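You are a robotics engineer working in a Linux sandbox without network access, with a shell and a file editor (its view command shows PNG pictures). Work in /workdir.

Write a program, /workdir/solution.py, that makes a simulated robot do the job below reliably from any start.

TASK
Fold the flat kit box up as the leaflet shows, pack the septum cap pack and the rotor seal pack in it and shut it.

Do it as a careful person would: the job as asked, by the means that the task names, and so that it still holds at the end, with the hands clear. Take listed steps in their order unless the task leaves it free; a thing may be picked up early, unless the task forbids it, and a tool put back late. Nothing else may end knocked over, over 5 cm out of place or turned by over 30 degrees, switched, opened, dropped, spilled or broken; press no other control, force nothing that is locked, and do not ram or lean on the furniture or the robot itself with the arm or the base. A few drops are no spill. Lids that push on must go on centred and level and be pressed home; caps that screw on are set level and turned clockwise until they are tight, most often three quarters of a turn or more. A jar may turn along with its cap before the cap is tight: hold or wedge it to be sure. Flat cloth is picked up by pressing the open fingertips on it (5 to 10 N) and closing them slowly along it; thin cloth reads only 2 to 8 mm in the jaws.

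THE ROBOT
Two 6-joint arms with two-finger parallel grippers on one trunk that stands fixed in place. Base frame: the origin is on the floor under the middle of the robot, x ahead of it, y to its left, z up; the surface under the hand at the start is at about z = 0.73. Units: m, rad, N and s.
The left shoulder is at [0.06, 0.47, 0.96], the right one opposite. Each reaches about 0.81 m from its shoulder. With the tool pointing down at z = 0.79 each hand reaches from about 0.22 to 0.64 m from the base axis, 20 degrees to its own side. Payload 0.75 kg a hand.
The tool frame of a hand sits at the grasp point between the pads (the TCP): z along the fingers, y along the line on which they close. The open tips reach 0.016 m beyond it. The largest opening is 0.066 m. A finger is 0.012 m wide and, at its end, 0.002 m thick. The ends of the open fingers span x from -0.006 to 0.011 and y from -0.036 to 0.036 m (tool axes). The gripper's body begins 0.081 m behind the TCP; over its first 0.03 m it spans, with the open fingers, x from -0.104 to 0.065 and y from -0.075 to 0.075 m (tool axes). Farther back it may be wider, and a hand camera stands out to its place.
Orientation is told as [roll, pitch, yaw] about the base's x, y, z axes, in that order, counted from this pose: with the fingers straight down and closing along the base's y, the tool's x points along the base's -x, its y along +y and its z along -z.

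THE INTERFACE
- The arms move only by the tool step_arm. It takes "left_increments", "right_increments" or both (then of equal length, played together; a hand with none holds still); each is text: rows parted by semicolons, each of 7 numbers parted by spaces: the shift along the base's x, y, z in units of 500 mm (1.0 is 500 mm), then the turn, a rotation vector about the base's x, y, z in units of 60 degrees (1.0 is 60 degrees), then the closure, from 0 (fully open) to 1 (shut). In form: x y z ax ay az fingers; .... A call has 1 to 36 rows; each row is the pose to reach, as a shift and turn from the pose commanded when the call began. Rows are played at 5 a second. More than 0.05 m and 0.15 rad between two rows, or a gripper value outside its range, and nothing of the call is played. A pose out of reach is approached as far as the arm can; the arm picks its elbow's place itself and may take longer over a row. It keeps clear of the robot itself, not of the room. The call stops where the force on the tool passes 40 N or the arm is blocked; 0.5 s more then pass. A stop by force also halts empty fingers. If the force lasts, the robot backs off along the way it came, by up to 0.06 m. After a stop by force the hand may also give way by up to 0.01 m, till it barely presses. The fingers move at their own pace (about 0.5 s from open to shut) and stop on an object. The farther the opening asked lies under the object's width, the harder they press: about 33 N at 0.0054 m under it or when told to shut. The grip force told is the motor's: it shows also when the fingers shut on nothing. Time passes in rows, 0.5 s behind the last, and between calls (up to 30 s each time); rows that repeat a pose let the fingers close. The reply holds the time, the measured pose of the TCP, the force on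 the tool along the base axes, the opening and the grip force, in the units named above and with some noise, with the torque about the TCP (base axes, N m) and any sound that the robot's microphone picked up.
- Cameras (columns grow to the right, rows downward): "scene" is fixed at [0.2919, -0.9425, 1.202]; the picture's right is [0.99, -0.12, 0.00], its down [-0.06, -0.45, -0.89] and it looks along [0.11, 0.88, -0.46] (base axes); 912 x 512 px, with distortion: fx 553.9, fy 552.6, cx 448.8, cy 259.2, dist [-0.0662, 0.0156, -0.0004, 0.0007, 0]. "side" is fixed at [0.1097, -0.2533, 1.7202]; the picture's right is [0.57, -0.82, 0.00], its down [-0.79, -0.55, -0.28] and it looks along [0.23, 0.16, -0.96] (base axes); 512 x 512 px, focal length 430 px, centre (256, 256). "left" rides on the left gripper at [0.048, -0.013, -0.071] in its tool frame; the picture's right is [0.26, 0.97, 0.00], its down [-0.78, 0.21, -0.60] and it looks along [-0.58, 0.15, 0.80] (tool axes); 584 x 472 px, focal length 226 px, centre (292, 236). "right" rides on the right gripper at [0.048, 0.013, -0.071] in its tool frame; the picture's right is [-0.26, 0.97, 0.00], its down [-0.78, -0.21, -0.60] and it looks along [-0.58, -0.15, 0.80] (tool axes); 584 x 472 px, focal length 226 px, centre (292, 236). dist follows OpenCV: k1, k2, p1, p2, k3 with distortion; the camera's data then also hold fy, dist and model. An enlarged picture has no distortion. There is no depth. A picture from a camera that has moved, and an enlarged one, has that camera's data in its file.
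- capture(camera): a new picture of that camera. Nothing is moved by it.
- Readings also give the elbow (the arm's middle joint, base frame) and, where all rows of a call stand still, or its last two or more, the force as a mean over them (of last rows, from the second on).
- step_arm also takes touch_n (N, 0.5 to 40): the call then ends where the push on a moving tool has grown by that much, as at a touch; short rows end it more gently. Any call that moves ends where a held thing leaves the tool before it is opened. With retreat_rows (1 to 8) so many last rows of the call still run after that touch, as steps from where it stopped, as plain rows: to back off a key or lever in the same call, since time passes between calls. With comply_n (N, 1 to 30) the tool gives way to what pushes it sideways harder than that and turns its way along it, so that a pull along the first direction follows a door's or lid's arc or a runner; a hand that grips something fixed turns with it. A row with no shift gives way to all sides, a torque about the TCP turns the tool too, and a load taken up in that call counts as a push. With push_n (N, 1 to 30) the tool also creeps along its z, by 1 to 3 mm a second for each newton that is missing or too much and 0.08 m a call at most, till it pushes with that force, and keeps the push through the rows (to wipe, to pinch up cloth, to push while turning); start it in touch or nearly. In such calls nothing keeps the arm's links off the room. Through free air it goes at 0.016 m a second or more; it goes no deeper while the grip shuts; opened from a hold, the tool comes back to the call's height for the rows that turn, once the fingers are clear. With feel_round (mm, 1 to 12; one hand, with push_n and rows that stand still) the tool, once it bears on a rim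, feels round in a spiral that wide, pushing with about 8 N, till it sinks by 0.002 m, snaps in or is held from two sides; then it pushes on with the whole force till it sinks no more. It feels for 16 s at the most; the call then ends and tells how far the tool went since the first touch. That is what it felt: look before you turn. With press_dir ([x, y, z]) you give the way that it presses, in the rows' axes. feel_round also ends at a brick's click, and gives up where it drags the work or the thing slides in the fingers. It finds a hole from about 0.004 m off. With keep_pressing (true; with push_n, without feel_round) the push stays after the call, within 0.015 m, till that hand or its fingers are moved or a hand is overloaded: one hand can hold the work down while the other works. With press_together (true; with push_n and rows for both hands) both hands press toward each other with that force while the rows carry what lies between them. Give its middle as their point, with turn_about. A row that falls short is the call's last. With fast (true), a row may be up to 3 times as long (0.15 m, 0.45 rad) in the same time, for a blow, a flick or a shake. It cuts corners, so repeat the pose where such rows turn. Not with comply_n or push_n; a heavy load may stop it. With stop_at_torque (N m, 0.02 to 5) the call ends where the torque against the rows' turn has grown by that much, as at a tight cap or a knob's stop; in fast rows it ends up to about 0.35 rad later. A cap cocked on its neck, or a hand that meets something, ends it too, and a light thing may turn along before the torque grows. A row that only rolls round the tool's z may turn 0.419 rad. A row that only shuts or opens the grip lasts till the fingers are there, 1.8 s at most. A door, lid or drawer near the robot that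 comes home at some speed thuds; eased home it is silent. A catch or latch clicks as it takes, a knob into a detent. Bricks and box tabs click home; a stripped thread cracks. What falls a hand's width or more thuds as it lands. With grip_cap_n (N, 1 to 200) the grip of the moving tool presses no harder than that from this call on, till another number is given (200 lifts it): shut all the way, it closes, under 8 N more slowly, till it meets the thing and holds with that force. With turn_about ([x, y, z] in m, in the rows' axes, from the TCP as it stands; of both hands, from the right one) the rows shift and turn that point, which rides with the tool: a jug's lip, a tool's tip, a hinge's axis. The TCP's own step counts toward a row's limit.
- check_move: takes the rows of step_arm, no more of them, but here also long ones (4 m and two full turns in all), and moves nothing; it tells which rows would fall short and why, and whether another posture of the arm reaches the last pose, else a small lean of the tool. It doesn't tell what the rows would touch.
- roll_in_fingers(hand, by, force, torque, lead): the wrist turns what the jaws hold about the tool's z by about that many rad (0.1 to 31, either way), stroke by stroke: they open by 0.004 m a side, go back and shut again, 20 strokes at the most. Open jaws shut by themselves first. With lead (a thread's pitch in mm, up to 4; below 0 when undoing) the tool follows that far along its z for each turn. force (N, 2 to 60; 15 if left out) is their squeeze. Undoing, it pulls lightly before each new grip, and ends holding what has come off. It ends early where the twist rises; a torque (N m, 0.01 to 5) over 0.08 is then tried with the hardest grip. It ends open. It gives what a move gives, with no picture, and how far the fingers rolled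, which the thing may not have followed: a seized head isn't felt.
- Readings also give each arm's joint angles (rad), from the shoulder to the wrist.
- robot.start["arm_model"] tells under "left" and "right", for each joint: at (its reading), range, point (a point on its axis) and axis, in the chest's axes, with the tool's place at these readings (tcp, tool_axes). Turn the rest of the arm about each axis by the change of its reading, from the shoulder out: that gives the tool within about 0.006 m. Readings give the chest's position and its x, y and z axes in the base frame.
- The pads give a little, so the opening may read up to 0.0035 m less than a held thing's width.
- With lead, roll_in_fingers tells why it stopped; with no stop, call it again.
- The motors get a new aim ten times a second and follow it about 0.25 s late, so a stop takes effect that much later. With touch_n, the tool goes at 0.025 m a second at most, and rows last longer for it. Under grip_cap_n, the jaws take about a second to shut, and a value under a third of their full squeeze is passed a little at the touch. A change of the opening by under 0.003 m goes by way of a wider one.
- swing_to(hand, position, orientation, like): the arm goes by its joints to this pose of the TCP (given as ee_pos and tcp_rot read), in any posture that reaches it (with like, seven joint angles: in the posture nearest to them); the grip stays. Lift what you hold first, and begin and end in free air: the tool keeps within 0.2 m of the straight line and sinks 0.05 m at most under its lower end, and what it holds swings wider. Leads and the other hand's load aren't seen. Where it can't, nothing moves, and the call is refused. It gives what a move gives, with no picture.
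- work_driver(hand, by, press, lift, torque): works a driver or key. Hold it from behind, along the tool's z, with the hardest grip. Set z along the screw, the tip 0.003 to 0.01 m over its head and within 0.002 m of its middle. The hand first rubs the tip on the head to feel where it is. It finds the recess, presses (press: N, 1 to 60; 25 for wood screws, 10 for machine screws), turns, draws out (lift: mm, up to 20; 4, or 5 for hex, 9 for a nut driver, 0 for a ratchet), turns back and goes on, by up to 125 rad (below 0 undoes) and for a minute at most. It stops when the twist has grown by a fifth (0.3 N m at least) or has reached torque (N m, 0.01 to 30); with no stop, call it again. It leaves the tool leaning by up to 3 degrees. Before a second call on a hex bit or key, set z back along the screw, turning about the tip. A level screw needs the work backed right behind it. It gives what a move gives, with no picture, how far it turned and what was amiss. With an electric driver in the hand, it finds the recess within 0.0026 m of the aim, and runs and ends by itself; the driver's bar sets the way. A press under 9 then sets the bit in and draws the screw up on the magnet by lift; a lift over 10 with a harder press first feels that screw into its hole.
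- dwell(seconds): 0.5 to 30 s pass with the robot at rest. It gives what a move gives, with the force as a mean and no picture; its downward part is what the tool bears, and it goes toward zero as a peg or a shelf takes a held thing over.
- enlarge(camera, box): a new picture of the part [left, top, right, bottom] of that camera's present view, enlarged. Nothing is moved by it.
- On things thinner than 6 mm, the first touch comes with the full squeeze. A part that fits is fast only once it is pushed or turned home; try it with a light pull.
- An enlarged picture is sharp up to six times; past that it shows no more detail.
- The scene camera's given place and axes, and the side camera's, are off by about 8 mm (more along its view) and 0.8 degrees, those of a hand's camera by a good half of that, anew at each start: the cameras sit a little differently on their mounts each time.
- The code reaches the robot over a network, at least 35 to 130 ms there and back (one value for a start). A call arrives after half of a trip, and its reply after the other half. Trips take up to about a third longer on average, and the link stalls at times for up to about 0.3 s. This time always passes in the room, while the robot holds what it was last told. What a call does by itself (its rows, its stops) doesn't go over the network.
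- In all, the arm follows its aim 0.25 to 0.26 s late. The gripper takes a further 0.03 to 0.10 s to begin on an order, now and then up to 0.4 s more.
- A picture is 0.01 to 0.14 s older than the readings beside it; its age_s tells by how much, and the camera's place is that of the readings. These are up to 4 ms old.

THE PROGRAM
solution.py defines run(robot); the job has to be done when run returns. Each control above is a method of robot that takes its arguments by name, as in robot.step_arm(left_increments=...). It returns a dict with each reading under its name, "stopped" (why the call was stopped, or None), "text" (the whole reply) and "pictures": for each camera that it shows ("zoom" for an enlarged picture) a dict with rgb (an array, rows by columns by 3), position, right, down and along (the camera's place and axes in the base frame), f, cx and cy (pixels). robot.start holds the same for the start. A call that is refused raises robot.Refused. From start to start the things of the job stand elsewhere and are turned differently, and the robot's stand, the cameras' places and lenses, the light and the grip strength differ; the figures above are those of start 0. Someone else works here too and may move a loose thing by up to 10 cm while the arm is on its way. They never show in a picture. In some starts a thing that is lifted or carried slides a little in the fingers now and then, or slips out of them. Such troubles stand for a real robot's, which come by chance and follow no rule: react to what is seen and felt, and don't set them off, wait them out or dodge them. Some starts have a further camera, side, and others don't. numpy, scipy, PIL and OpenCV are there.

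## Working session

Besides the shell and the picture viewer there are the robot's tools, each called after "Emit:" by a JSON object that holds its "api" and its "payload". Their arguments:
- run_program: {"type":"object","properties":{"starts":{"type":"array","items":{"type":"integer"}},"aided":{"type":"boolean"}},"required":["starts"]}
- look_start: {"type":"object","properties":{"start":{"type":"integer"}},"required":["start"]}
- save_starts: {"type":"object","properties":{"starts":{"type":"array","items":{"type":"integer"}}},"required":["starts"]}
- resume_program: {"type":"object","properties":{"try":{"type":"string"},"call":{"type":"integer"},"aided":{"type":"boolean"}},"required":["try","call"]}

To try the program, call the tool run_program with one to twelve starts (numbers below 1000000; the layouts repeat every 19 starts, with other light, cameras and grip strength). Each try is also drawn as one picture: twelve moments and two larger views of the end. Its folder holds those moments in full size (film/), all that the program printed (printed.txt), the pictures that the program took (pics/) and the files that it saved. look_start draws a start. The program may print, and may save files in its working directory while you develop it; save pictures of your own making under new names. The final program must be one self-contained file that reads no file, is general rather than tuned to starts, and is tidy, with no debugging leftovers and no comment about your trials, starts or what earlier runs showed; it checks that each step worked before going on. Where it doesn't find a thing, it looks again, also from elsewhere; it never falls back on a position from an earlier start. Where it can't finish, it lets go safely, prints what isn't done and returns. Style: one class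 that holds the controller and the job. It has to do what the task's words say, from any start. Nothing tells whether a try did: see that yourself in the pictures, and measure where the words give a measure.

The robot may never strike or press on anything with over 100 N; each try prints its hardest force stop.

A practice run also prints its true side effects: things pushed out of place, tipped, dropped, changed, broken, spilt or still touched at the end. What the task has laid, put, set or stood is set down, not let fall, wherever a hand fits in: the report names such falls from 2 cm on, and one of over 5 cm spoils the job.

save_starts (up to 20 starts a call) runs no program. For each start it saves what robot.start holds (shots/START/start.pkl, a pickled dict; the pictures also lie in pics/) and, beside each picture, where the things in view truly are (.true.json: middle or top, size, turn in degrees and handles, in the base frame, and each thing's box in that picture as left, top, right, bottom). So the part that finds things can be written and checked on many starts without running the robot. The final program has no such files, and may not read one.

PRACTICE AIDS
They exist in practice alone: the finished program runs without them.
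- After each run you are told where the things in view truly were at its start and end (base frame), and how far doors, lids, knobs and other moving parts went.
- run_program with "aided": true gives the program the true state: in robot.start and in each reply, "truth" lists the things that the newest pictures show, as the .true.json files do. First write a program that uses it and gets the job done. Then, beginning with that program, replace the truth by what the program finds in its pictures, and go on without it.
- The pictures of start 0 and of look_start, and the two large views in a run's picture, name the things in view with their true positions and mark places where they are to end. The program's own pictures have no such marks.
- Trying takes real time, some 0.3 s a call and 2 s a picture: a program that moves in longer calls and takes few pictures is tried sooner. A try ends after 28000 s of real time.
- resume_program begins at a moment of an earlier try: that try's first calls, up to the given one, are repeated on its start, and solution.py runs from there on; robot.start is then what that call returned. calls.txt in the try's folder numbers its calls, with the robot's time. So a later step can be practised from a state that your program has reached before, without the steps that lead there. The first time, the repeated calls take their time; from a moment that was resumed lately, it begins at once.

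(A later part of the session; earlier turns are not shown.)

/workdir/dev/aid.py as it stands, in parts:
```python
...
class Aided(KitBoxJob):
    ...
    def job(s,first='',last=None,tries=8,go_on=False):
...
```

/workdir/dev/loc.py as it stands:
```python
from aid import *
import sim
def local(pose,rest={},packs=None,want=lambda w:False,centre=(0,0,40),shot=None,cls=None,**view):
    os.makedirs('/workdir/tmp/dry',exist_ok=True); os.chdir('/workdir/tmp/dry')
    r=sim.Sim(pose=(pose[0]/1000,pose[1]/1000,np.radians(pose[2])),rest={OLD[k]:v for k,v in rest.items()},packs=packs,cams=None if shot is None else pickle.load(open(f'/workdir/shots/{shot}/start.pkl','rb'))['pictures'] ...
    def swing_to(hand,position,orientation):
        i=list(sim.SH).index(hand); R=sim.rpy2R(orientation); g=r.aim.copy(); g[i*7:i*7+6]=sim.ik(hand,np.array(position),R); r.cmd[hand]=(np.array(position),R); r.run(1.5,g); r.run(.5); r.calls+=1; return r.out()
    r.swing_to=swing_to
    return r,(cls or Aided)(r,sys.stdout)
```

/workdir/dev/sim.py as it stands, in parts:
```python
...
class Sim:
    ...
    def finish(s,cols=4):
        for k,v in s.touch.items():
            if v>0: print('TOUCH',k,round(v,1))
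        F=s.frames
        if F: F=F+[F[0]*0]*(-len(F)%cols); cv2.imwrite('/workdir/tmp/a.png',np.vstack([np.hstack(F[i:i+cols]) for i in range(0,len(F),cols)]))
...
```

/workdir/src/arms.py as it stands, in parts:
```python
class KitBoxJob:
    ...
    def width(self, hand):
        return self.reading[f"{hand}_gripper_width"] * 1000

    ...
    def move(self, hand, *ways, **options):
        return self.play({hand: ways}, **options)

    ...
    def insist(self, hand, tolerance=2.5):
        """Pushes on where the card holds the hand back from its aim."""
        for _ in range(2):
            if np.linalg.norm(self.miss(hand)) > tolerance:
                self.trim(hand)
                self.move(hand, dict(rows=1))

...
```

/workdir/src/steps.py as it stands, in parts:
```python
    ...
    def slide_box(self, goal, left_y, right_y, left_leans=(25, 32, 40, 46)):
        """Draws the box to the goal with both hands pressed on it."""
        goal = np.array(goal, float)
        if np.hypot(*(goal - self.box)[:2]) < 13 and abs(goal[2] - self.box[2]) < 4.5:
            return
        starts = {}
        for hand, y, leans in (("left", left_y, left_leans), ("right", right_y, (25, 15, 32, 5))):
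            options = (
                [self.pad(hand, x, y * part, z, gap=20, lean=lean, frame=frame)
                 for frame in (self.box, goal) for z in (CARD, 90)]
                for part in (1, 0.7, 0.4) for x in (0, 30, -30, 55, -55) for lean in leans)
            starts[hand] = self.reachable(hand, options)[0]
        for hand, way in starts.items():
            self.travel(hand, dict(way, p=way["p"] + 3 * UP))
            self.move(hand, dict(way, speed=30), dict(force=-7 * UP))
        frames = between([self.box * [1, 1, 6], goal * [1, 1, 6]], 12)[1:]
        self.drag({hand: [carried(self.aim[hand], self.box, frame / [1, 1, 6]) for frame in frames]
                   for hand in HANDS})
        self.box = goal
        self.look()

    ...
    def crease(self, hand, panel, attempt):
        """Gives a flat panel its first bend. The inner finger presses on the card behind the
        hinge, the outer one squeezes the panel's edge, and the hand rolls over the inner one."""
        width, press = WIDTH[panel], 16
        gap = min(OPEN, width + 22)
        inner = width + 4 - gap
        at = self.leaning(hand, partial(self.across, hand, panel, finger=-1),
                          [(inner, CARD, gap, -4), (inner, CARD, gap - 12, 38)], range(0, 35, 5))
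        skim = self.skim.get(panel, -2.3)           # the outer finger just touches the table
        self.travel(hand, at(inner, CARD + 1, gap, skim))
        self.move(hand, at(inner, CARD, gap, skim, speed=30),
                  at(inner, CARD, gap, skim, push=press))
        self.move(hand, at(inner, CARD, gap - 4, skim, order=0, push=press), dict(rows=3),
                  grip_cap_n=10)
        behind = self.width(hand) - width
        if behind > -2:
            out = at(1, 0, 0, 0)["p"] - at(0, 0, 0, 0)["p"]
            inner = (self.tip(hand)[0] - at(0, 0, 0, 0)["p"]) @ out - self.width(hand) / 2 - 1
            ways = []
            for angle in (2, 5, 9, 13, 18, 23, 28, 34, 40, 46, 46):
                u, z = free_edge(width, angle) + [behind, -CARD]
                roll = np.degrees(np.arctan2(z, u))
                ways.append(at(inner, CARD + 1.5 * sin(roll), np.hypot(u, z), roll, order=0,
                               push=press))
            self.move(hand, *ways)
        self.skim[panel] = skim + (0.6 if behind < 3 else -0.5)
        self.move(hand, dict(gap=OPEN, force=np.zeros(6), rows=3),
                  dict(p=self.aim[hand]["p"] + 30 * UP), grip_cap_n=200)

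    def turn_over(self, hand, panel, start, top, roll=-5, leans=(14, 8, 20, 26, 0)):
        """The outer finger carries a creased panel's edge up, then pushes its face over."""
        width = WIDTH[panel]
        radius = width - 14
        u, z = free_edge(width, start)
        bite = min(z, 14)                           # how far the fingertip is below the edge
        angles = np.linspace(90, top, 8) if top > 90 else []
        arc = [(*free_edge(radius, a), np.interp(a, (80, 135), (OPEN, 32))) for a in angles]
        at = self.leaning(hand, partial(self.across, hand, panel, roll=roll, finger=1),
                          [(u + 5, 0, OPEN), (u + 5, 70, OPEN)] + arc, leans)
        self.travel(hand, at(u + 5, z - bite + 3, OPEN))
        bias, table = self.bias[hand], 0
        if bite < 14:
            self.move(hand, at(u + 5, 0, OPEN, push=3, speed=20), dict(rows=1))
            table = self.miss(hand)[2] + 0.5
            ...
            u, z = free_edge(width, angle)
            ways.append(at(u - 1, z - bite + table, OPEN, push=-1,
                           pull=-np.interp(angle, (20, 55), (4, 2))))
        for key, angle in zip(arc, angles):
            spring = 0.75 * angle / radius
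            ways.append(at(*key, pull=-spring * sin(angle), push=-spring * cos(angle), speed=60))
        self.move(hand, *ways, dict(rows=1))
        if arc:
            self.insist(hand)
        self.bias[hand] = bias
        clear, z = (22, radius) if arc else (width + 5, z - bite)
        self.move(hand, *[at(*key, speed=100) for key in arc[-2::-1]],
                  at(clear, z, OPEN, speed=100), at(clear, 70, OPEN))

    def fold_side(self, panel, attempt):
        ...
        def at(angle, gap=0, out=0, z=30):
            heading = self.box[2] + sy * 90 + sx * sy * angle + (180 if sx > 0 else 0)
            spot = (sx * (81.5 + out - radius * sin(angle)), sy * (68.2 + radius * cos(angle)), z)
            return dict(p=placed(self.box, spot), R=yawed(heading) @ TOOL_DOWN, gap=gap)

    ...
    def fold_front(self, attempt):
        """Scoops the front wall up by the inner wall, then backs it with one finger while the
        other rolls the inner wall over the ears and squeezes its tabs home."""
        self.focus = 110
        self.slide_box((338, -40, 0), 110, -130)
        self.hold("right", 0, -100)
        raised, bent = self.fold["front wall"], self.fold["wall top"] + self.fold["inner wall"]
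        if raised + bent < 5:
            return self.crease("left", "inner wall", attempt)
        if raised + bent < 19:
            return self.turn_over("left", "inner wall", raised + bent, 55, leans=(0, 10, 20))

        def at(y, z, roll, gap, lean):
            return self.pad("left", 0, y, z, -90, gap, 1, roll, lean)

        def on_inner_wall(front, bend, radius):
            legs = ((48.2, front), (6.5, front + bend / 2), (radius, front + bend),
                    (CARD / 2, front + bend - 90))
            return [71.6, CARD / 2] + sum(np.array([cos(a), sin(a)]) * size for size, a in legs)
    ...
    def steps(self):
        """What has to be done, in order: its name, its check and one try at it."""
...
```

```bash
cd /workdir; for s in 4 7 16; do echo == $s; grep -E 'crease' runs/050_start$s/trace.txt | grep -v -E 'travel|FAIL' | cut -c1-130 | sed 's/fold_[a-z]*\/crease//' | grep -v ' 50\]' ; done; sed -n '/^# 61 /,/^# 73 /p' runs/050_start16/trace.txt | cut -c1-210
```

```text
== 4
81  r at[100 -32  2] e[0 -2 -1] dR[-0.1 0.1 0.3] F27 w65.9/66.0 g0 box[0 0 -1] 
82  r at[98 -32  2] e[1 -1 -1] dR[-0. -0.  0.4] F15 w62.3/0.0 g8 box[1 1 -1] 
83  r at[92 -32 20] e[-8 -1 -6] dR[-0.1 0.9 -0.3] F8 w35.4/0.0 g0 box[2 1 -1] fs=14
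128  r at[-100 -32  2] e[0 1 0] dR[0.3 -0.1 -0.3] F19 w65.5/66.0 g0 box[0 0 -1] 
129  r at[-98 -32  2] e[-1 1 0] dR[0. -0.1 -0. ] F17 w62.0/0.0 g9 box[-1 0 -1] 
130  r at[-91 -32 20] e[-1 1 -1] dR[0.1 -0.3 -0.1] F27 w57.3/0.0 g8 box[-1 0 -1] ns=46
226  l at[ 0 144  2] e[0 -1 0] dR[-0.2 -0.3 -0.6] F20 w65.5/66.0 g0 box[0 0 -1] 
227  l at[ 0 142  2] e[-2 0 -1] dR[0.2 0.4 0.2] F17 w61.9/0.0 g9 box[0 0 -1] 
228  l at[ 0 134 20] e[0 -7 -6] dR[-1.5 -0.1 -1.4] F16 w37.2/0.0 g0 box[0 0 -1] 
236  l at[ 0 144  2] e[-1 3 0] dR[0.4 0.1 -0.1] F27 w65.8/66.0 g0 box[0 0 -1] 
237  l at[ 0 142  2] e[-1 1 1] dR[0.9 0.4 0. ] F25 w58.0/0.0 g8 box[0 0 -1] 
238  l at[ 0 136 20] e[-1 0 -1] dR[0.1 -0. -0. ] F36 w54.3/0.0 g8 box[0 0 -1] top=13 in=34
239  l at[ 1 139 23] e[0 0 0] dR[0. 0. 0.] F9 w58.8/58.8 g0 box[0 0 0] top=2 in=10
== 7
85  r at[100 -32  2] e[0 1 1] dR[0.2 -0.1 0.5] F29 w66.2/66.0 g1 box[0 0 -1] 
86  r at[98 -32  2] e[1 0 0] dR[0.3 -0.2 0.5] F17 w63.6/0.0 g9 box[1 1 -1] 
87  r at[92 -32 20] e[-3 -2 -3] dR[0.3 0.5 -0.1] F9 w45.7/0.0 g0 box[-1 -1 -1] fs=17
122  r at[-100 -32  2] e[-1 1 1] dR[0.1 -0.1 -0.3] F26 w65.8/66.0 g0 box[1 0 -1] 
123  r at[-98 -32  2] e[0 0 1] dR[-0.1 0. -0.3] F29 w59.1/0.0 g8 box[1 0 -1] 
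124  r at[-90 -32 20] e[-1 1 -1] dR[-0.1 -0. -0.4] F36 w54.8/0.0 g8 box[1 0 -1] ns=46
125  r at[-94 -30 23] e[0 0 0] dR[0. 0. 0.] F4 w61.1/61.1 g0 box[1 2 -1] ns=18
226  l at[ 0 144  2] e[0 1 -1] dR[0.1 -0.2 0.5] F18 w65.7/66.0 g0 box[0 0 -1] 
227  l at[ 0 142  2] e[0 -1 0] dR[0.1 -0.1 1.1] F15 w59.5/0.0 g8 box[0 0 -1] 
228  l at[ 0 134 20] e[1 1 -1] dR[-0.5 -0.7 0.7] F31 w55.6/0.0 g8 box[0 0 -1] top=17 in=28
== 16
76  r at[100 -32  2] e[0 0 -1] dR[0.1 -0.3 0. ] F26 w66.3/66.0 g0 box[0 0 -1] 
77  r at[98 -32  2] e[0 0 -1] dR[0.4 -0.7 0.1] F22 w61.3/0.0 g9 box[0 0 -1] 
78  r at[91 -32 20] e[-11 -4 -9] dR[-0.3 1.5 -0.5] F9 w27.2/0.0 g0 box[1 -2 -1] 
99  r at[100 -32  1] e[1 3 -1] dR[0.5 -0.5 0.4] F23 w66.1/66.0 g2 box[0 0 -1] 
100  r at[98 -32  1] e[1 3 0] dR[0.5 -0.3 0.6] F15 w60.9/0.0 g9 box[1 0 -1] 
101  r at[91 -32 20] e[-8 -3 -9] dR[-0.  1.3 0. ] F5 w28.3/0.0 g0 box[2 -3 -1] fs=3
110  r at[100 -32  1] e[0 1 -1] dR[-0.1 -0.5 -0.7] F31 w63.7/66.0 g0 box[0 0 -1] 
111  r at[98 -32  1] e[3 1 0] dR[0.4 -0.8 -0.7] F16 w60.0/0.0 g9 box[4 0 -1] 
112  r at[94 -32 20] e[-4 -5 -9] dR[0.3 1.4 -0.1] F5 w29.7/0.0 g0 box[-4 -3 -1] fs=16
176  r at[-100 -32  2] e[0 -3 0] dR[-0.6 0. -0.1] F21 w65.9/66.0 g0 box[0 0 -1] 
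177  r at[-98 -32  2] e[-1 -3 -1] dR[-1.  0.1 -0.1] F22 w61.3/0.0 g10 box[0 0 -1] 
178  r at[-92 -32 20] e[-2 1 -2] dR[-0.5 -0.1 0.4] F19 w50.8/0.0 g0 box[1 1 -1] ns=32
179  r at[-96 -28 20] e[0 0 0] dR[0. 0. 0.] F2 w60.2/60.2 g0 box[5 5 -1] ns=19
294  l at[ 0 144  2] e[-3 1 0] dR[0.5 0.7 -0.3] F18 w66.0/66.0 g1 box[0 0 -1] 
295  l at[ 0 142  2] e[-3 1 0] dR[0.8 1.2 0.1] F17 w59.5/0.0 g9 box[0 0 -1] 
296  l at[ 0 135 20] e[-3 -4 -5] dR[-0.8 1. -1.1] F12 w39.8/0.0 g0 box[0 0 -1] in=7
# 61 t=114 move the rotor seal pack out of the way:  [ 486. -168.    3.]
62 slide_box/travel l at[ 0 140 15] e[-2 -3 1] dR[0.1 -0.2 0.2] F22 w20.5/20.0 g0 box[0 0 -1] 
63 fold_side/slide_box l at[ 0 140  6] e[2 -1 0] dR[-0.5 -0.2 0.3] F10 w20.3/20.0 g0 box[0 0 0] 
64 slide_box/travel r at[ 0 -170  15] e[-4 -1 -4] dR[-0.  0.3 0.3] F9 w20.3/20.0 g0 box[0 1 -1] 
65 fold_side/slide_box r at[ 0 -170  6] e[3 -1 -1] dR[-0.3 -0.4 -0.2] F7 w20.7/20.0 g1 box[0 1 -1] 
66 slide_box/drag l at[-118 244  6] e[0 6 0] dR[0.2 -0.  0.9] F13 w20.2/20.0 g0 r at[-135 -65  6] e[1 -1 0] dR[-0.4 0.1 -0.2] F12 w20.3/20.0 g0 box[-78 85  0] 
67 slide_box/drag l at[-118 234  6] e[2 11 0] dR[0.5 0.5 0.9] F21 w20.4/20.0 g0 box[-77 80  0] 
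68 slide_box/drag l at[-115 245  76] e[-1 4 -1] dR[0.2 0. 0.6] F7 w20.4/20.0 g0 r at[-135 -66  76] e[4 2 4] dR[0.1 0.1 -0.2] F7 w20.3/20.0 g0 box[-78 81  0] 
69 fold_side/slide_box l at[ 0 155 116] e[-1 4 -4] dR[0.1 0.1 -0. ] F9 w65.9/66.0 g0 r at[ 0 -115 116] e[2 0 4] dR[-0. -0.2 -0.6] F9 w66.3/66.0 g0 box[49 -21  0] 
# 73 t=130 fold the far side up:  [404. -91.   6.]
```

```bash
cd /workdir; python - <<'E'
s=open('src/steps.py').read()
s=s.replace('width, press = WIDTH[panel], 16','width, press = WIDTH[panel], 18').replace('grip_cap_n=10)','grip_cap_n=8)')
s=s.replace('''        self.move(hand, dict(gap=OPEN, force=np.zeros(6), rows=3),
                  dict(p=self.aim[hand]["p"] + 30 * UP), grip_cap_n=200)
''','''        p = self.aim[hand]["p"]
        self.move(hand, dict(p=p + 3 * UP, gap=self.width(hand), force=np.zeros(6), rows=3),
                  dict(p=p + 8 * UP, gap=OPEN), dict(p=p + 30 * UP), grip_cap_n=200)
''')
s=s.replace('dict(force=-7 * UP))','dict(force=-11 * UP))')
s=s.replace('''        if raised + bent < 19:
            return self.turn_over("left", "inner wall", raised + bent, 55, leans=(0, 10, 20))''','''        if raised + bent < 22:
            return self.turn_over("left", "inner wall", raised + bent, 92, leans=(0, 10, 20))''')
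s=s.replace('angles = np.linspace(90, top, 8) if top > 90 else []','angles = np.linspace(90, top, 2 + int(top - 90) // 9)')
s=s.replace('''        if arc:
            self.insist(hand)
        self.bias[hand] = bias
        clear, z = (22, radius) if arc else (width + 5, z - bite)
        self.move(hand, *[at(*key, speed=100) for key in arc[-2::-1]],
                  at(clear, z, OPEN, speed=100), at(clear, 70, OPEN))''','''        self.insist(hand)
        self.bias[hand] = bias
        clear = np.interp(top, (92, 135), (width, 22))
        self.move(hand, *[at(*key, speed=100) for key in arc[-2::-1]],
                  at(clear, radius, OPEN, speed=100), at(clear, 70, OPEN))''')
open('src/steps.py','w').write(s)
E
cd dev; cat > t5.py <<'E'
from loc import *
F={'far side':71,'near side':73,'far front ear':79,'near front ear':79,'far back ear':79,'near back ear':79}
r,s=local((345,-41,-3),F,packs=((.47,.18,1.57),(.58,.18,0)),want=lambda w:'fold_front' in w and w[-1] in('turn_over','fold_front'),centre=(0,90,40),az=0,el=10,half=.15)
try: s.job('roll',tries=4)
finally: r.finish(5)
E
time python t5.py
```

```text
4 t=8 survey: fs=71 ffe=79 fbe=79 ns=73 nfe=79 nbe=79 [345. -41.  -3.]
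13 t=31 roll the front wall over and lock it: in=12 [346. -41.  -3.]
19 t=48 roll the front wall over and lock it: top=16 in=19 [346. -41.  -3.]
latch 63.06999999994371
29 t=71 roll the front wall over and lock it: front=90 top=90 in=90 fs=89 ffe=90 ns=89 nfe=90 [347. -41.  -3.]
43 t=92 fold the far wing up:  [362.  36.  -2.]
51 t=107 fold the far wing up: fw=11 [359.  36.  -4.]
61 t=129 fold the far wing up: fw=97 [359.  36.  -4.]
70 t=145 fold the near wing up:  [392.  41.  -1.]
78 t=159 fold the near wing up: nw=16 [397.  46.   1.]
86 t=178 fold the near wing up: nw=93 [398.  46.   2.]
95 t=194 fold the flap up:  [367.  41.  -0.]
103 t=213 fold the flap up: flap=16 [369.  50.  -0.]
111 t=238 fold the flap up: flap=92 [369.  51.  -0.]
120 t=252 raise the back wall:  [382.  41.  -1.]
128 t=269 raise the back wall: lid=24 [393.  44.  -3.]
135 t=291 raise the back wall: back=36 lid=31 fbe=85 nbe=85 [405.  42.  -2.]
144 t=318 pack the septum cap pack:  [405.  42.  -2.]
151 t=336 pack the rotor seal pack:  [405.  41.  -2.]
162 t=361 shut the lid: back=45 lid=50 [415.  52.  -3.]
173 t=385 shut the lid:  [423.  63.  -6.]
NOT DONE shut the lid
real	1m3.834s
user	1m3.680s
sys	0m0.183s
```

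```bash
cd /workdir; cat solution.py; wc -l src/*.py dev/*.py; ls runs | tail -20
```

```text
import sys
sys.path.insert(0,'/workdir/dev')
from aid import *
def run(robot): Aided(robot).job(tries=7,go_on=False)
   212 src/arms.py
   179 src/head.py
   392 src/steps.py
   120 dev/aid.py
    84 dev/box.py
    21 dev/cal1.py
    33 dev/cal2.py
    99 dev/ctl.py
    34 dev/dry.py
    13 dev/exp.py
     5 dev/id1.py
    26 dev/id2.py
    15 dev/id3.py
   176 dev/job.py
   138 dev/lib.py
     9 dev/loc.py
    12 dev/mont.py
     7 dev/qe.py
   136 dev/sim.py
     4 dev/t1.py
     5 dev/t2.py
    10 dev/t3.py
    14 dev/t4.py
     5 dev/t5.py
    16 dev/topv.py
    12 dev/topv2.py
  1777 total
039_start4
040_start4
041_start4
042_start4
043_start4
044_start4
045_start4
046_start4
047_start16
047_start4
047_start7
047_start9
048_start16
048_start4
048_start7
048_start9
049_start4
050_start16
050_start4
050_start7
```

```bash
cd /workdir; cat src/head.py; cat src/arms.py
```

```text
"""Folds the flat kit box, packs it and shuts it.

Lengths are in mm, angles in degrees (joints in rad), forces in N. The world frame is the
robot's base frame with z counted from the table. The box frame lies in the middle of the box's
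floor, with x toward the far side wall and y toward the front wall. A "way" is a dict with any
of: p (middle of the fingertips), R (tool axes), gap (opening), force (wrench that the hand is
to exert), speed (mm/s) and rows (least duration).
"""
from functools import partial

import cv2
import numpy as np
from scipy import ndimage
from scipy.optimize import least_squares
from scipy.spatial.transform import Rotation

HANDS = ("left", "right")
TABLE = np.array([0.0, 0.0, 730.0])
UP = np.array([0.0, 0.0, 1.0])

# The arms.
SIDE = {"left": 1, "right": -1}
SHOULDER = {hand: np.array([60.0, 470.0 * SIDE[hand], 230.0]) for hand in HANDS}
UPPER_ARM, FOREARM, ELBOW_OFFSET = np.hypot(300, 60), 300.0, np.arctan2(60, 300)
TIP = np.array([2.5, 0.0, 16.0])                    # fingertips from the TCP
WRIST_TO_TIP = TIP + [0, 0, 199.7]
TOOL_DOWN = np.diag([-1.0, 1.0, -1.0])
LOWEST = np.array([-3.0, -1.76, 0.4, -3.0, 0.25, -3.0])
HIGHEST = np.array([3.0, 1.17, 3.05, 3.0, 2.15, 3.0])
STIFFNESS = np.array([43, 265, 227, 78, 37, 10.4]) * 1000.0     # N mm / rad
DEAD_BAND = np.array([2, 11, 10, 4, 6, 4]) / 1000.0             # rad lost to friction
OPEN, GAP_STEP = 66.0, 3.25                         # smaller steps would open the jaws first
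HAND_HULL = np.array([(x, side * y, -z) for side in (1, -1) for x, y, z in (
    (25, 75, 88), (-25, 75, 88), (25, 75, 125), (-25, 75, 125), (65, 28, 85), (-110, 23, 113))])
PLATFORM_X, PLATFORM_Z = 196.0, 120.0               # the robot's own stand, with a margin
# Likely size of an arm's errors: joint zeros, camera shift and turn, shoulder shift and tilt.
ARM_ERRORS = np.r_[0.03, 0.012, 0.012, [0.05] * 3, [4.0] * 3, [0.008] * 3, [5.0] * 3, [0.008] * 2]

# The blank: for each panel its parent, a point of its hinge, its outward way and its outline.
CARD = 3.0


def mirrored(half):
    return half + [(-x, y) for x, y in half[::-1]]


PANELS = {
    "floor": (None, (0, 0), (0, 0), mirrored([(81.5, -71.7), (81.5, 71.6)])),
    "front wall": ("floor", (0, 71.6), (0, 1), mirrored([(81.5, 71.6), (83, 78), (83, 119.8)])),
    "wall top": ("front wall", (0, 119.8), (0, 1), mirrored([(78.5, 119.8), (78.5, 126.3)])),
    "inner wall": ("wall top", (0, 126.3), (0, 1), mirrored(
        [(78.5, 126.3), (76, 173), (63, 173), (60.5, 176), (29, 176), (27, 173)])),
    "back wall": ("floor", (0, -71.7), (0, -1), mirrored([(81, -119.5), (81, -71.7)])),
    "lid": ("back wall", (0, -119.5), (0, -1), mirrored([(77, -252.4), (77, -119.5)])),
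    "flap": ("lid", (0, -252.4), (0, -1), mirrored([(60, -291), (71.5, -252.4)])),
}
for end, sign in (("far", 1), ("near", -1)):
    for part, parent, hinge, outward, outline in (
        ("side", "floor", (81.5, -32), (1, 0),
         [(81.5, -68.2), (129.3, -68.2), (129.3, 68.2), (81.5, 68.2)]),
        ("front ear", f"{end} side", (106, 68.2), (0, 1),
         [(84.5, 68.2), (127.5, 68.2), (127.5, 108.5), (118, 128), (84.5, 128)]),
        ("back ear", f"{end} side", (106, -68.2), (0, -1),
         [(84.5, -123), (117.5, -123), (127.5, -103), (127.5, -68.2), (84.5, -68.2)]),
        ("wing", "lid", (76.7, -200), (1, 0),
         [(76.7, -245), (116, -230), (116, -169), (108, -153), (100, -141.5), (91, -132),
          (83, -126.5), (76.7, -126)]),
    ):
        PANELS[f"{end} {part}"] = (parent, (sign * hinge[0], hinge[1]),
                                   (sign * outward[0], outward[1]),
                                   [(sign * x, y) for x, y in outline][::sign])
# From hinge to free edge, for the panels that have to be raised off the table.
WIDTH = {"far side": 47.8, "near side": 47.8, "far wing": 39.3, "near wing": 39.3,
         "flap": 38.6, "inner wall": 46.7}

# The packs: length, width and height, and their places in the box.
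PACKS = {"septum cap pack": (90, 48, 24), "rotor seal pack": (78, 42, 22)}
PACK_PLACE = {"septum cap pack": 30.0, "rotor seal pack": -32.0}


def sin(angle):
    return np.sin(np.radians(angle))


def cos(angle):
    return np.cos(np.radians(angle))


def wrapped(angle, period=360.0):
    return (angle + period / 2) % period - period / 2


def rotation(vector):
    return Rotation.from_rotvec(vector).as_matrix()


def rotation_vector(matrix):
    return Rotation.from_matrix(matrix).as_rotvec()


def about_z(rad):
    c, s = np.cos(rad), np.sin(rad)
    return np.array([[c, -s, 0], [s, c, 0], [0, 0, 1]])


def about_y(rad):
    c, s = np.cos(rad), np.sin(rad)
    return np.array([[c, 0, s], [0, 1, 0], [-s, 0, c]])


def yawed(angle):
    return about_z(np.radians(angle))


def placed(frame, points):
    """Points of a frame (x, y, yaw) on the table, in the world."""
    return np.asarray(points, float) @ yawed(frame[2]).T + [frame[0], frame[1], 0]


def carried(way, frame, goal):
    """The way as it is once the frame has gone to the goal and taken it along."""
    turn = yawed(goal[2] - frame[2])
    return dict(way, p=turn @ (way["p"] - [*frame[:2], 0]) + [*goal[:2], 0], R=turn @ way["R"])


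def between(keys, step):
    """Tuples of values from key to key, at most a step apart."""
    keys = np.array(keys, float)
    values = [keys[0]]
    for a, b in zip(keys, keys[1:]):
        values += list(np.linspace(a, b, int(np.ceil(np.abs(b - a).max() / step)) + 1)[1:])
    return values


def free_edge(width, angle):
    """Lower corner of a raised panel's free edge: distance beyond the hinge, and height."""
    return np.array([width * cos(angle) + CARD / 2 * sin(angle),
                     width * sin(angle) + CARD / 2 * (1 - cos(angle))])


def forward(hand, q, errors=np.zeros(17)):
    """Fingertip place and tool axes at these joint readings."""
    q, turn = q + errors[:6], -SIDE[hand]
    waist = about_z(turn * q[0])
    forearm = waist @ about_y(q[1] + q[2])
    R = forearm @ about_z(turn * q[3]) @ about_y(q[4]) @ about_z(turn * q[5])
    p = (waist @ about_y(q[1] + ELBOW_OFFSET)[:, 2] * UPPER_ARM + forearm[:, 2] * FOREARM
         + R @ WRIST_TO_TIP)
    tilt = rotation([*errors[15:17], 0])
    return SHOULDER[hand] + errors[12:15] + tilt @ p, tilt @ R


def inverse(hand, p, R, errors):
    """Joint readings for this fingertip place and these tool axes; None if out of reach."""
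    tilt, turn = rotation([*errors[15:17], 0]), -SIDE[hand]
    R = tilt.T @ R
    wrist = tilt.T @ (p - errors[12:15] - SHOULDER[hand]) - R @ WRIST_TO_TIP
    c = (wrist @ wrist - UPPER_ARM ** 2 - FOREARM ** 2) / (2 * UPPER_ARM * FOREARM)
    if abs(c) > 1:
        return None
    bend, waist = np.arccos(c), np.arctan2(wrist[1], wrist[0])
    upper = (np.arctan2(np.hypot(*wrist[:2]), wrist[2])
             - np.arctan2(FOREARM * np.sin(bend), UPPER_ARM + FOREARM * c))
    M = (about_z(waist) @ about_y(upper + bend)).T @ R
    return np.array([turn * waist, upper - ELBOW_OFFSET, bend + ELBOW_OFFSET,
                     turn * np.arctan2(M[1, 2], M[0, 2]), np.arccos(np.clip(M[2, 2], -1, 1)),
                     turn * np.arctan2(M[2, 1], -M[2, 0])]) - errors[:6]


def jacobian(hand, q):
    p, R = forward(hand, q)
    moved = [forward(hand, q + step) for step in np.eye(6) * 1e-5]
    return np.array([np.r_[a - p, rotation_vector(b @ R.T)] for a, b in moved]).T / 1e-5


def sag(q):
    """How far gravity pulls the joints off their aim."""
    upper, fore = np.sin(q[1] + ELBOW_OFFSET), np.sin(q[1] + q[2])
    return np.array([0, 0.018 * upper + 0.009 * fore, 0.003 * fore, 0, 0, 0])
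class KitBoxJob:
    """Arm control, vision and the steps of the job. A move that can't go on raises
    RuntimeError; the step that it belongs to then looks again and tries anew."""

    def __init__(self, robot):
        self.robot, self.reading = robot, robot.start
        self.errors = {hand: np.zeros(17) for hand in HANDS}
        self.bias = {hand: np.zeros(6) for hand in HANDS}
        self.drift = {hand: np.zeros(6) for hand in HANDS}    # the way each joint last went
        self.aim, self.sent = {}, {}
        for hand in HANDS:
            self.settle(hand, self.width(hand))
        self.holding = {}                                     # hand -> spot that it presses on
        self.box = np.zeros(3)                                # x, y, yaw
        self.fold = {name: 0.0 for name in PANELS}            # hinge angles
        self.packs = {}                                       # name -> x, y, yaw
        self.skim = {}                                        # panel -> roll for the next crease
        self.focus = 0.0                                      # box y of the present work

    # ------------------------------------------------------------------ arm control

    def joints(self, hand):
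        return np.delete(np.array(self.reading[f"{hand}_joint angles"], float), 2)

    def tip(self, hand):
        return forward(hand, self.joints(hand), self.errors[hand])

    def tcp(self, hand):
        """The TCP's pose as the robot reads it."""
        R = Rotation.from_euler("xyz", self.reading[f"{hand}_tcp_rot"]).as_matrix() @ TOOL_DOWN
        return np.array(self.reading[f"{hand}_ee_pos"]) * 1000 - TABLE, R

    def width(self, hand):
        return self.reading[f"{hand}_gripper_width"] * 1000

    def grip(self, hand):
        return self.reading[f"{hand}_grip_force"]

    def miss(self, hand):
        return self.tip(hand)[0] - self.aim[hand]["p"]

    def settle(self, hand, gap):
        """Takes the hand's measured pose as its aim, as the robot does after a stop."""
        p, R = self.tip(hand)
        self.aim[hand] = dict(p=p, R=R, gap=gap, force=np.zeros(6))
        self.sent[hand] = self.tcp(hand)

    def solve(self, hand, way):
        q = inverse(hand, way["p"], way["R"], self.errors[hand])
        if q is None:
            raise RuntimeError("out of reach")
        return q

    def reaches(self, hand, way):
        q = inverse(hand, way["p"], way["R"], self.errors[hand])
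        hull = way["p"] + HAND_HULL @ way["R"].T
        return (q is not None and (q > LOWEST).all() and (q < HIGHEST).all()
                and hull[:, 2].min() > 8
                and not ((hull[:, 0] < PLATFORM_X) & (hull[:, 2] < PLATFORM_Z)).any())

    def rows(self, hand, ways):
        """Commands that take the soft joints through the ways despite sag, friction and load."""
        rows, aim = [], self.aim[hand]
        before = self.solve(hand, aim)
        for way in ways:
            goal = {key: way.get(key, aim[key]) for key in aim}
            if abs(goal["gap"] - aim["gap"]) < GAP_STEP - 0.01:
                goal["gap"] = aim["gap"]
            goal["force"] = np.r_[goal["force"], np.zeros(6)][:6]
            shift, turn = goal["p"] - aim["p"], rotation_vector(goal["R"] @ aim["R"].T)
            load = goal["force"] - aim["force"]
            count = int(np.ceil(max(way.get("rows", 1), np.linalg.norm(turn) / 0.125,
                                    np.linalg.norm(shift) / (0.2 * way.get("speed", 160)),
                                    np.linalg.norm(load[:3]) / 6.01)))
            for part in np.arange(1, count + 1) / count:
                q = self.solve(hand, dict(p=aim["p"] + shift * part,
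                                          R=rotation(turn * part) @ aim["R"]))
                self.drift[hand] = np.clip(self.drift[hand] + (q - before) / 0.002, -1, 1)
                before = q
                band = DEAD_BAND + [0, 0.012 * (np.sin(q[1] + ELBOW_OFFSET) - 0.55), 0, 0, 0, 0]
                order = q + band * self.drift[hand] + self.bias[hand] - sag(q)
                force = aim["force"] + load * part
                if force.any():
                    order += jacobian(hand, q).T @ force / STIFFNESS
                p, R = forward(hand, order)
                rows.append((p - R @ TIP, R, goal["gap"]))
            aim = goal
        self.aim[hand] = aim
        return rows

    def play(self, paths, **options):
        """Plays the ways of one or both hands. False if something slipped from the jaws."""
        plans = {hand: self.rows(hand, ways) for hand, ways in paths.items()}
        steps, last = [], {hand: self.sent[hand] for hand in plans}
        for i in range(max(map(len, plans.values()))):
            row = {hand: plan[min(i, len(plan) - 1)] for hand, plan in plans.items()}
            change = {hand: (p - last[hand][0], rotation_vector(R @ last[hand][1].T))
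                      for hand, (p, R, _) in row.items()}
            count = 1 + int(max(max(np.linalg.norm(shift) / 48, np.linalg.norm(turn) / 0.146)
                                for shift, turn in change.values()))
            for part in np.arange(1, count + 1) / count:
                steps.append({hand: (last[hand][0] + shift * part,
                                     rotation(turn * part) @ last[hand][1], row[hand][2])
                              for hand, (shift, turn) in change.items()})
            last = row
        for first in range(0, len(steps), 36):
            call, texts = steps[first:first + 36], {}
            for hand in plans:
                p0, R0 = self.sent[hand]
                texts[f"{hand}_increments"] = ";".join(
                    " ".join(f"{value:.5f}" for value in (
                        *(p - p0) / 500, *rotation_vector(R @ R0.T) / np.radians(60),
                        np.clip(1 - gap / OPEN, 0, 1)))
                    for p, R, gap in (step[hand] for step in call))
                self.sent[hand] = call[-1][hand][:2]
            self.reading = self.robot.step_arm(**texts, **options)
            stopped = self.reading["stopped"]
            if stopped or "out of reach" in self.reading["text"]:
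                for hand in plans:
                    self.settle(hand, self.width(hand))
                if "held thing" in (stopped or ""):
                    return False
                raise RuntimeError(stopped or "out of reach")
        return True

    def move(self, hand, *ways, **options):
        return self.play({hand: ways}, **options)

    def trim(self, hand):
        """Adds what the joints now fall short of their aim to all further commands."""
        self.bias[hand] = self.bias[hand] + self.solve(hand, self.aim[hand]) - self.joints(hand)

    def insist(self, hand, tolerance=2.5):
        """Pushes on where the card holds the hand back from its aim."""
        for _ in range(2):
            if np.linalg.norm(self.miss(hand)) > tolerance:
                self.trim(hand)
                self.move(hand, dict(rows=1))

    def route(self, hand, way, height):
        """Ways that lift the hand to a free height, take it across and down to the way."""
        self.holding.pop(hand, None)
        start, goal = (dict(p=np.r_[end["p"][:2], max(end["p"][2], height)], R=end["R"])
                       for end in (self.aim[hand], way))
        ways = [dict(force=np.zeros(6))] if self.aim[hand]["force"].any() else []
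        if start["p"][2] > self.aim[hand]["p"][2] + 1:
            ways.append(start)
        a, b = self.solve(hand, start), self.solve(hand, goal)
        for q in np.linspace(a, b, int(np.abs(b - a).max() / 0.1) + 3)[1:]:
            p, R = forward(hand, q, self.errors[hand])
            ways.append(dict(p=np.r_[p[:2], max(p[2], height)], R=R, gap=way["gap"]))
        return ways + [dict(p=way["p"], R=way["R"], speed=120)]

    def travel(self, hand, way, height=90):
        """Goes through free air to just above the way and takes out the joints' lag."""
        self.move(hand, *self.route(hand, dict(way, p=way["p"] + 6 * UP), height))
        self.trim(hand)

    def pad(self, hand, x, y, z, azimuth=0, gap=0, finger=0, roll=0, lean=0, order=None,
            push=0, pull=0, frame=None, **more):
        """The way that puts a fingertip at x, y of the box, with its lowest corner at z.

        The jaws close along the azimuth; finger is 1 for the one toward it, -1 for the other
        and 0 for their middle. roll raises finger 1, lean tips the hand toward its shoulder.
        The fingertip presses down with push and along the azimuth with pull. order is the
        opening asked for where it is less than the gap that a held thing leaves.
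        """
        frame = self.box if frame is None else frame
        out = yawed(frame[2] + azimuth)[:, 0]
        ahead = np.cross(UP, out)
        ahead *= np.sign(ahead @ (placed(frame, [0, 0, 0]) - SHOULDER[hand]))
        across = out * cos(roll) + UP * sin(roll)
        along = (out * sin(roll) - UP * cos(roll)) * cos(lean) + ahead * sin(lean)
        R = np.column_stack([np.cross(across, along), across, along])
        if R[:, 0] @ ahead > 0:
            R = R * [-1, -1, 1]
        arm, force = finger * gap / 2 * across, pull * out - push * UP
        return dict(p=placed(frame, [x, y, z + 6 * abs(R[2, 0])]) - arm, R=R,
                    gap=gap if order is None else order,
                    force=np.r_[force, np.cross(arm, force)], **more)

    def reachable(self, hand, options):
        """The first of the lists of ways that the hand reaches throughout."""
        for ways in options:
            if all(self.reaches(hand, way) for way in ways):
                return ways
        raise RuntimeError("out of reach")

    def leaning(self, hand, place, keys, leans):
        """place with the first of the leans at which the hand reaches all the keys."""
        for lean in leans:
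            if all(self.reaches(hand, place(*key, lean=lean)) for key in keys):
                return partial(place, lean=lean)
        raise RuntimeError("out of reach")

    def hover(self, hand, y):
        """The way above the box's middle line from which the hand's camera overlooks y."""
        place = partial(self.pad, hand, gap=OPEN)
        key = (0, y + SIDE[hand] * 95, 115)
        return self.leaning(hand, place, [key], (10, 20, 30, 40, 50))(*key)

    def stand_aside(self, hand):
        self.move(hand, *self.route(hand, self.hover(hand, 130 if hand == "left" else -200), 90))

    def hold(self, hand, x, y, leans=(38, 30, 45), z=CARD, force=18, gap=OPEN):
        """Presses both fingertips on a spot of the box, unless they are there already."""
        if self.holding.get(hand) == (x, y):
            return
        at = self.leaning(hand, partial(self.pad, hand, gap=gap), [(x, y, z), (x, y, 90)], leans)
        self.travel(hand, at(x, y, z + 3))
        self.move(hand, at(x, y, z, speed=30), at(x, y, z, push=force))
        self.holding[hand] = (x, y)
```

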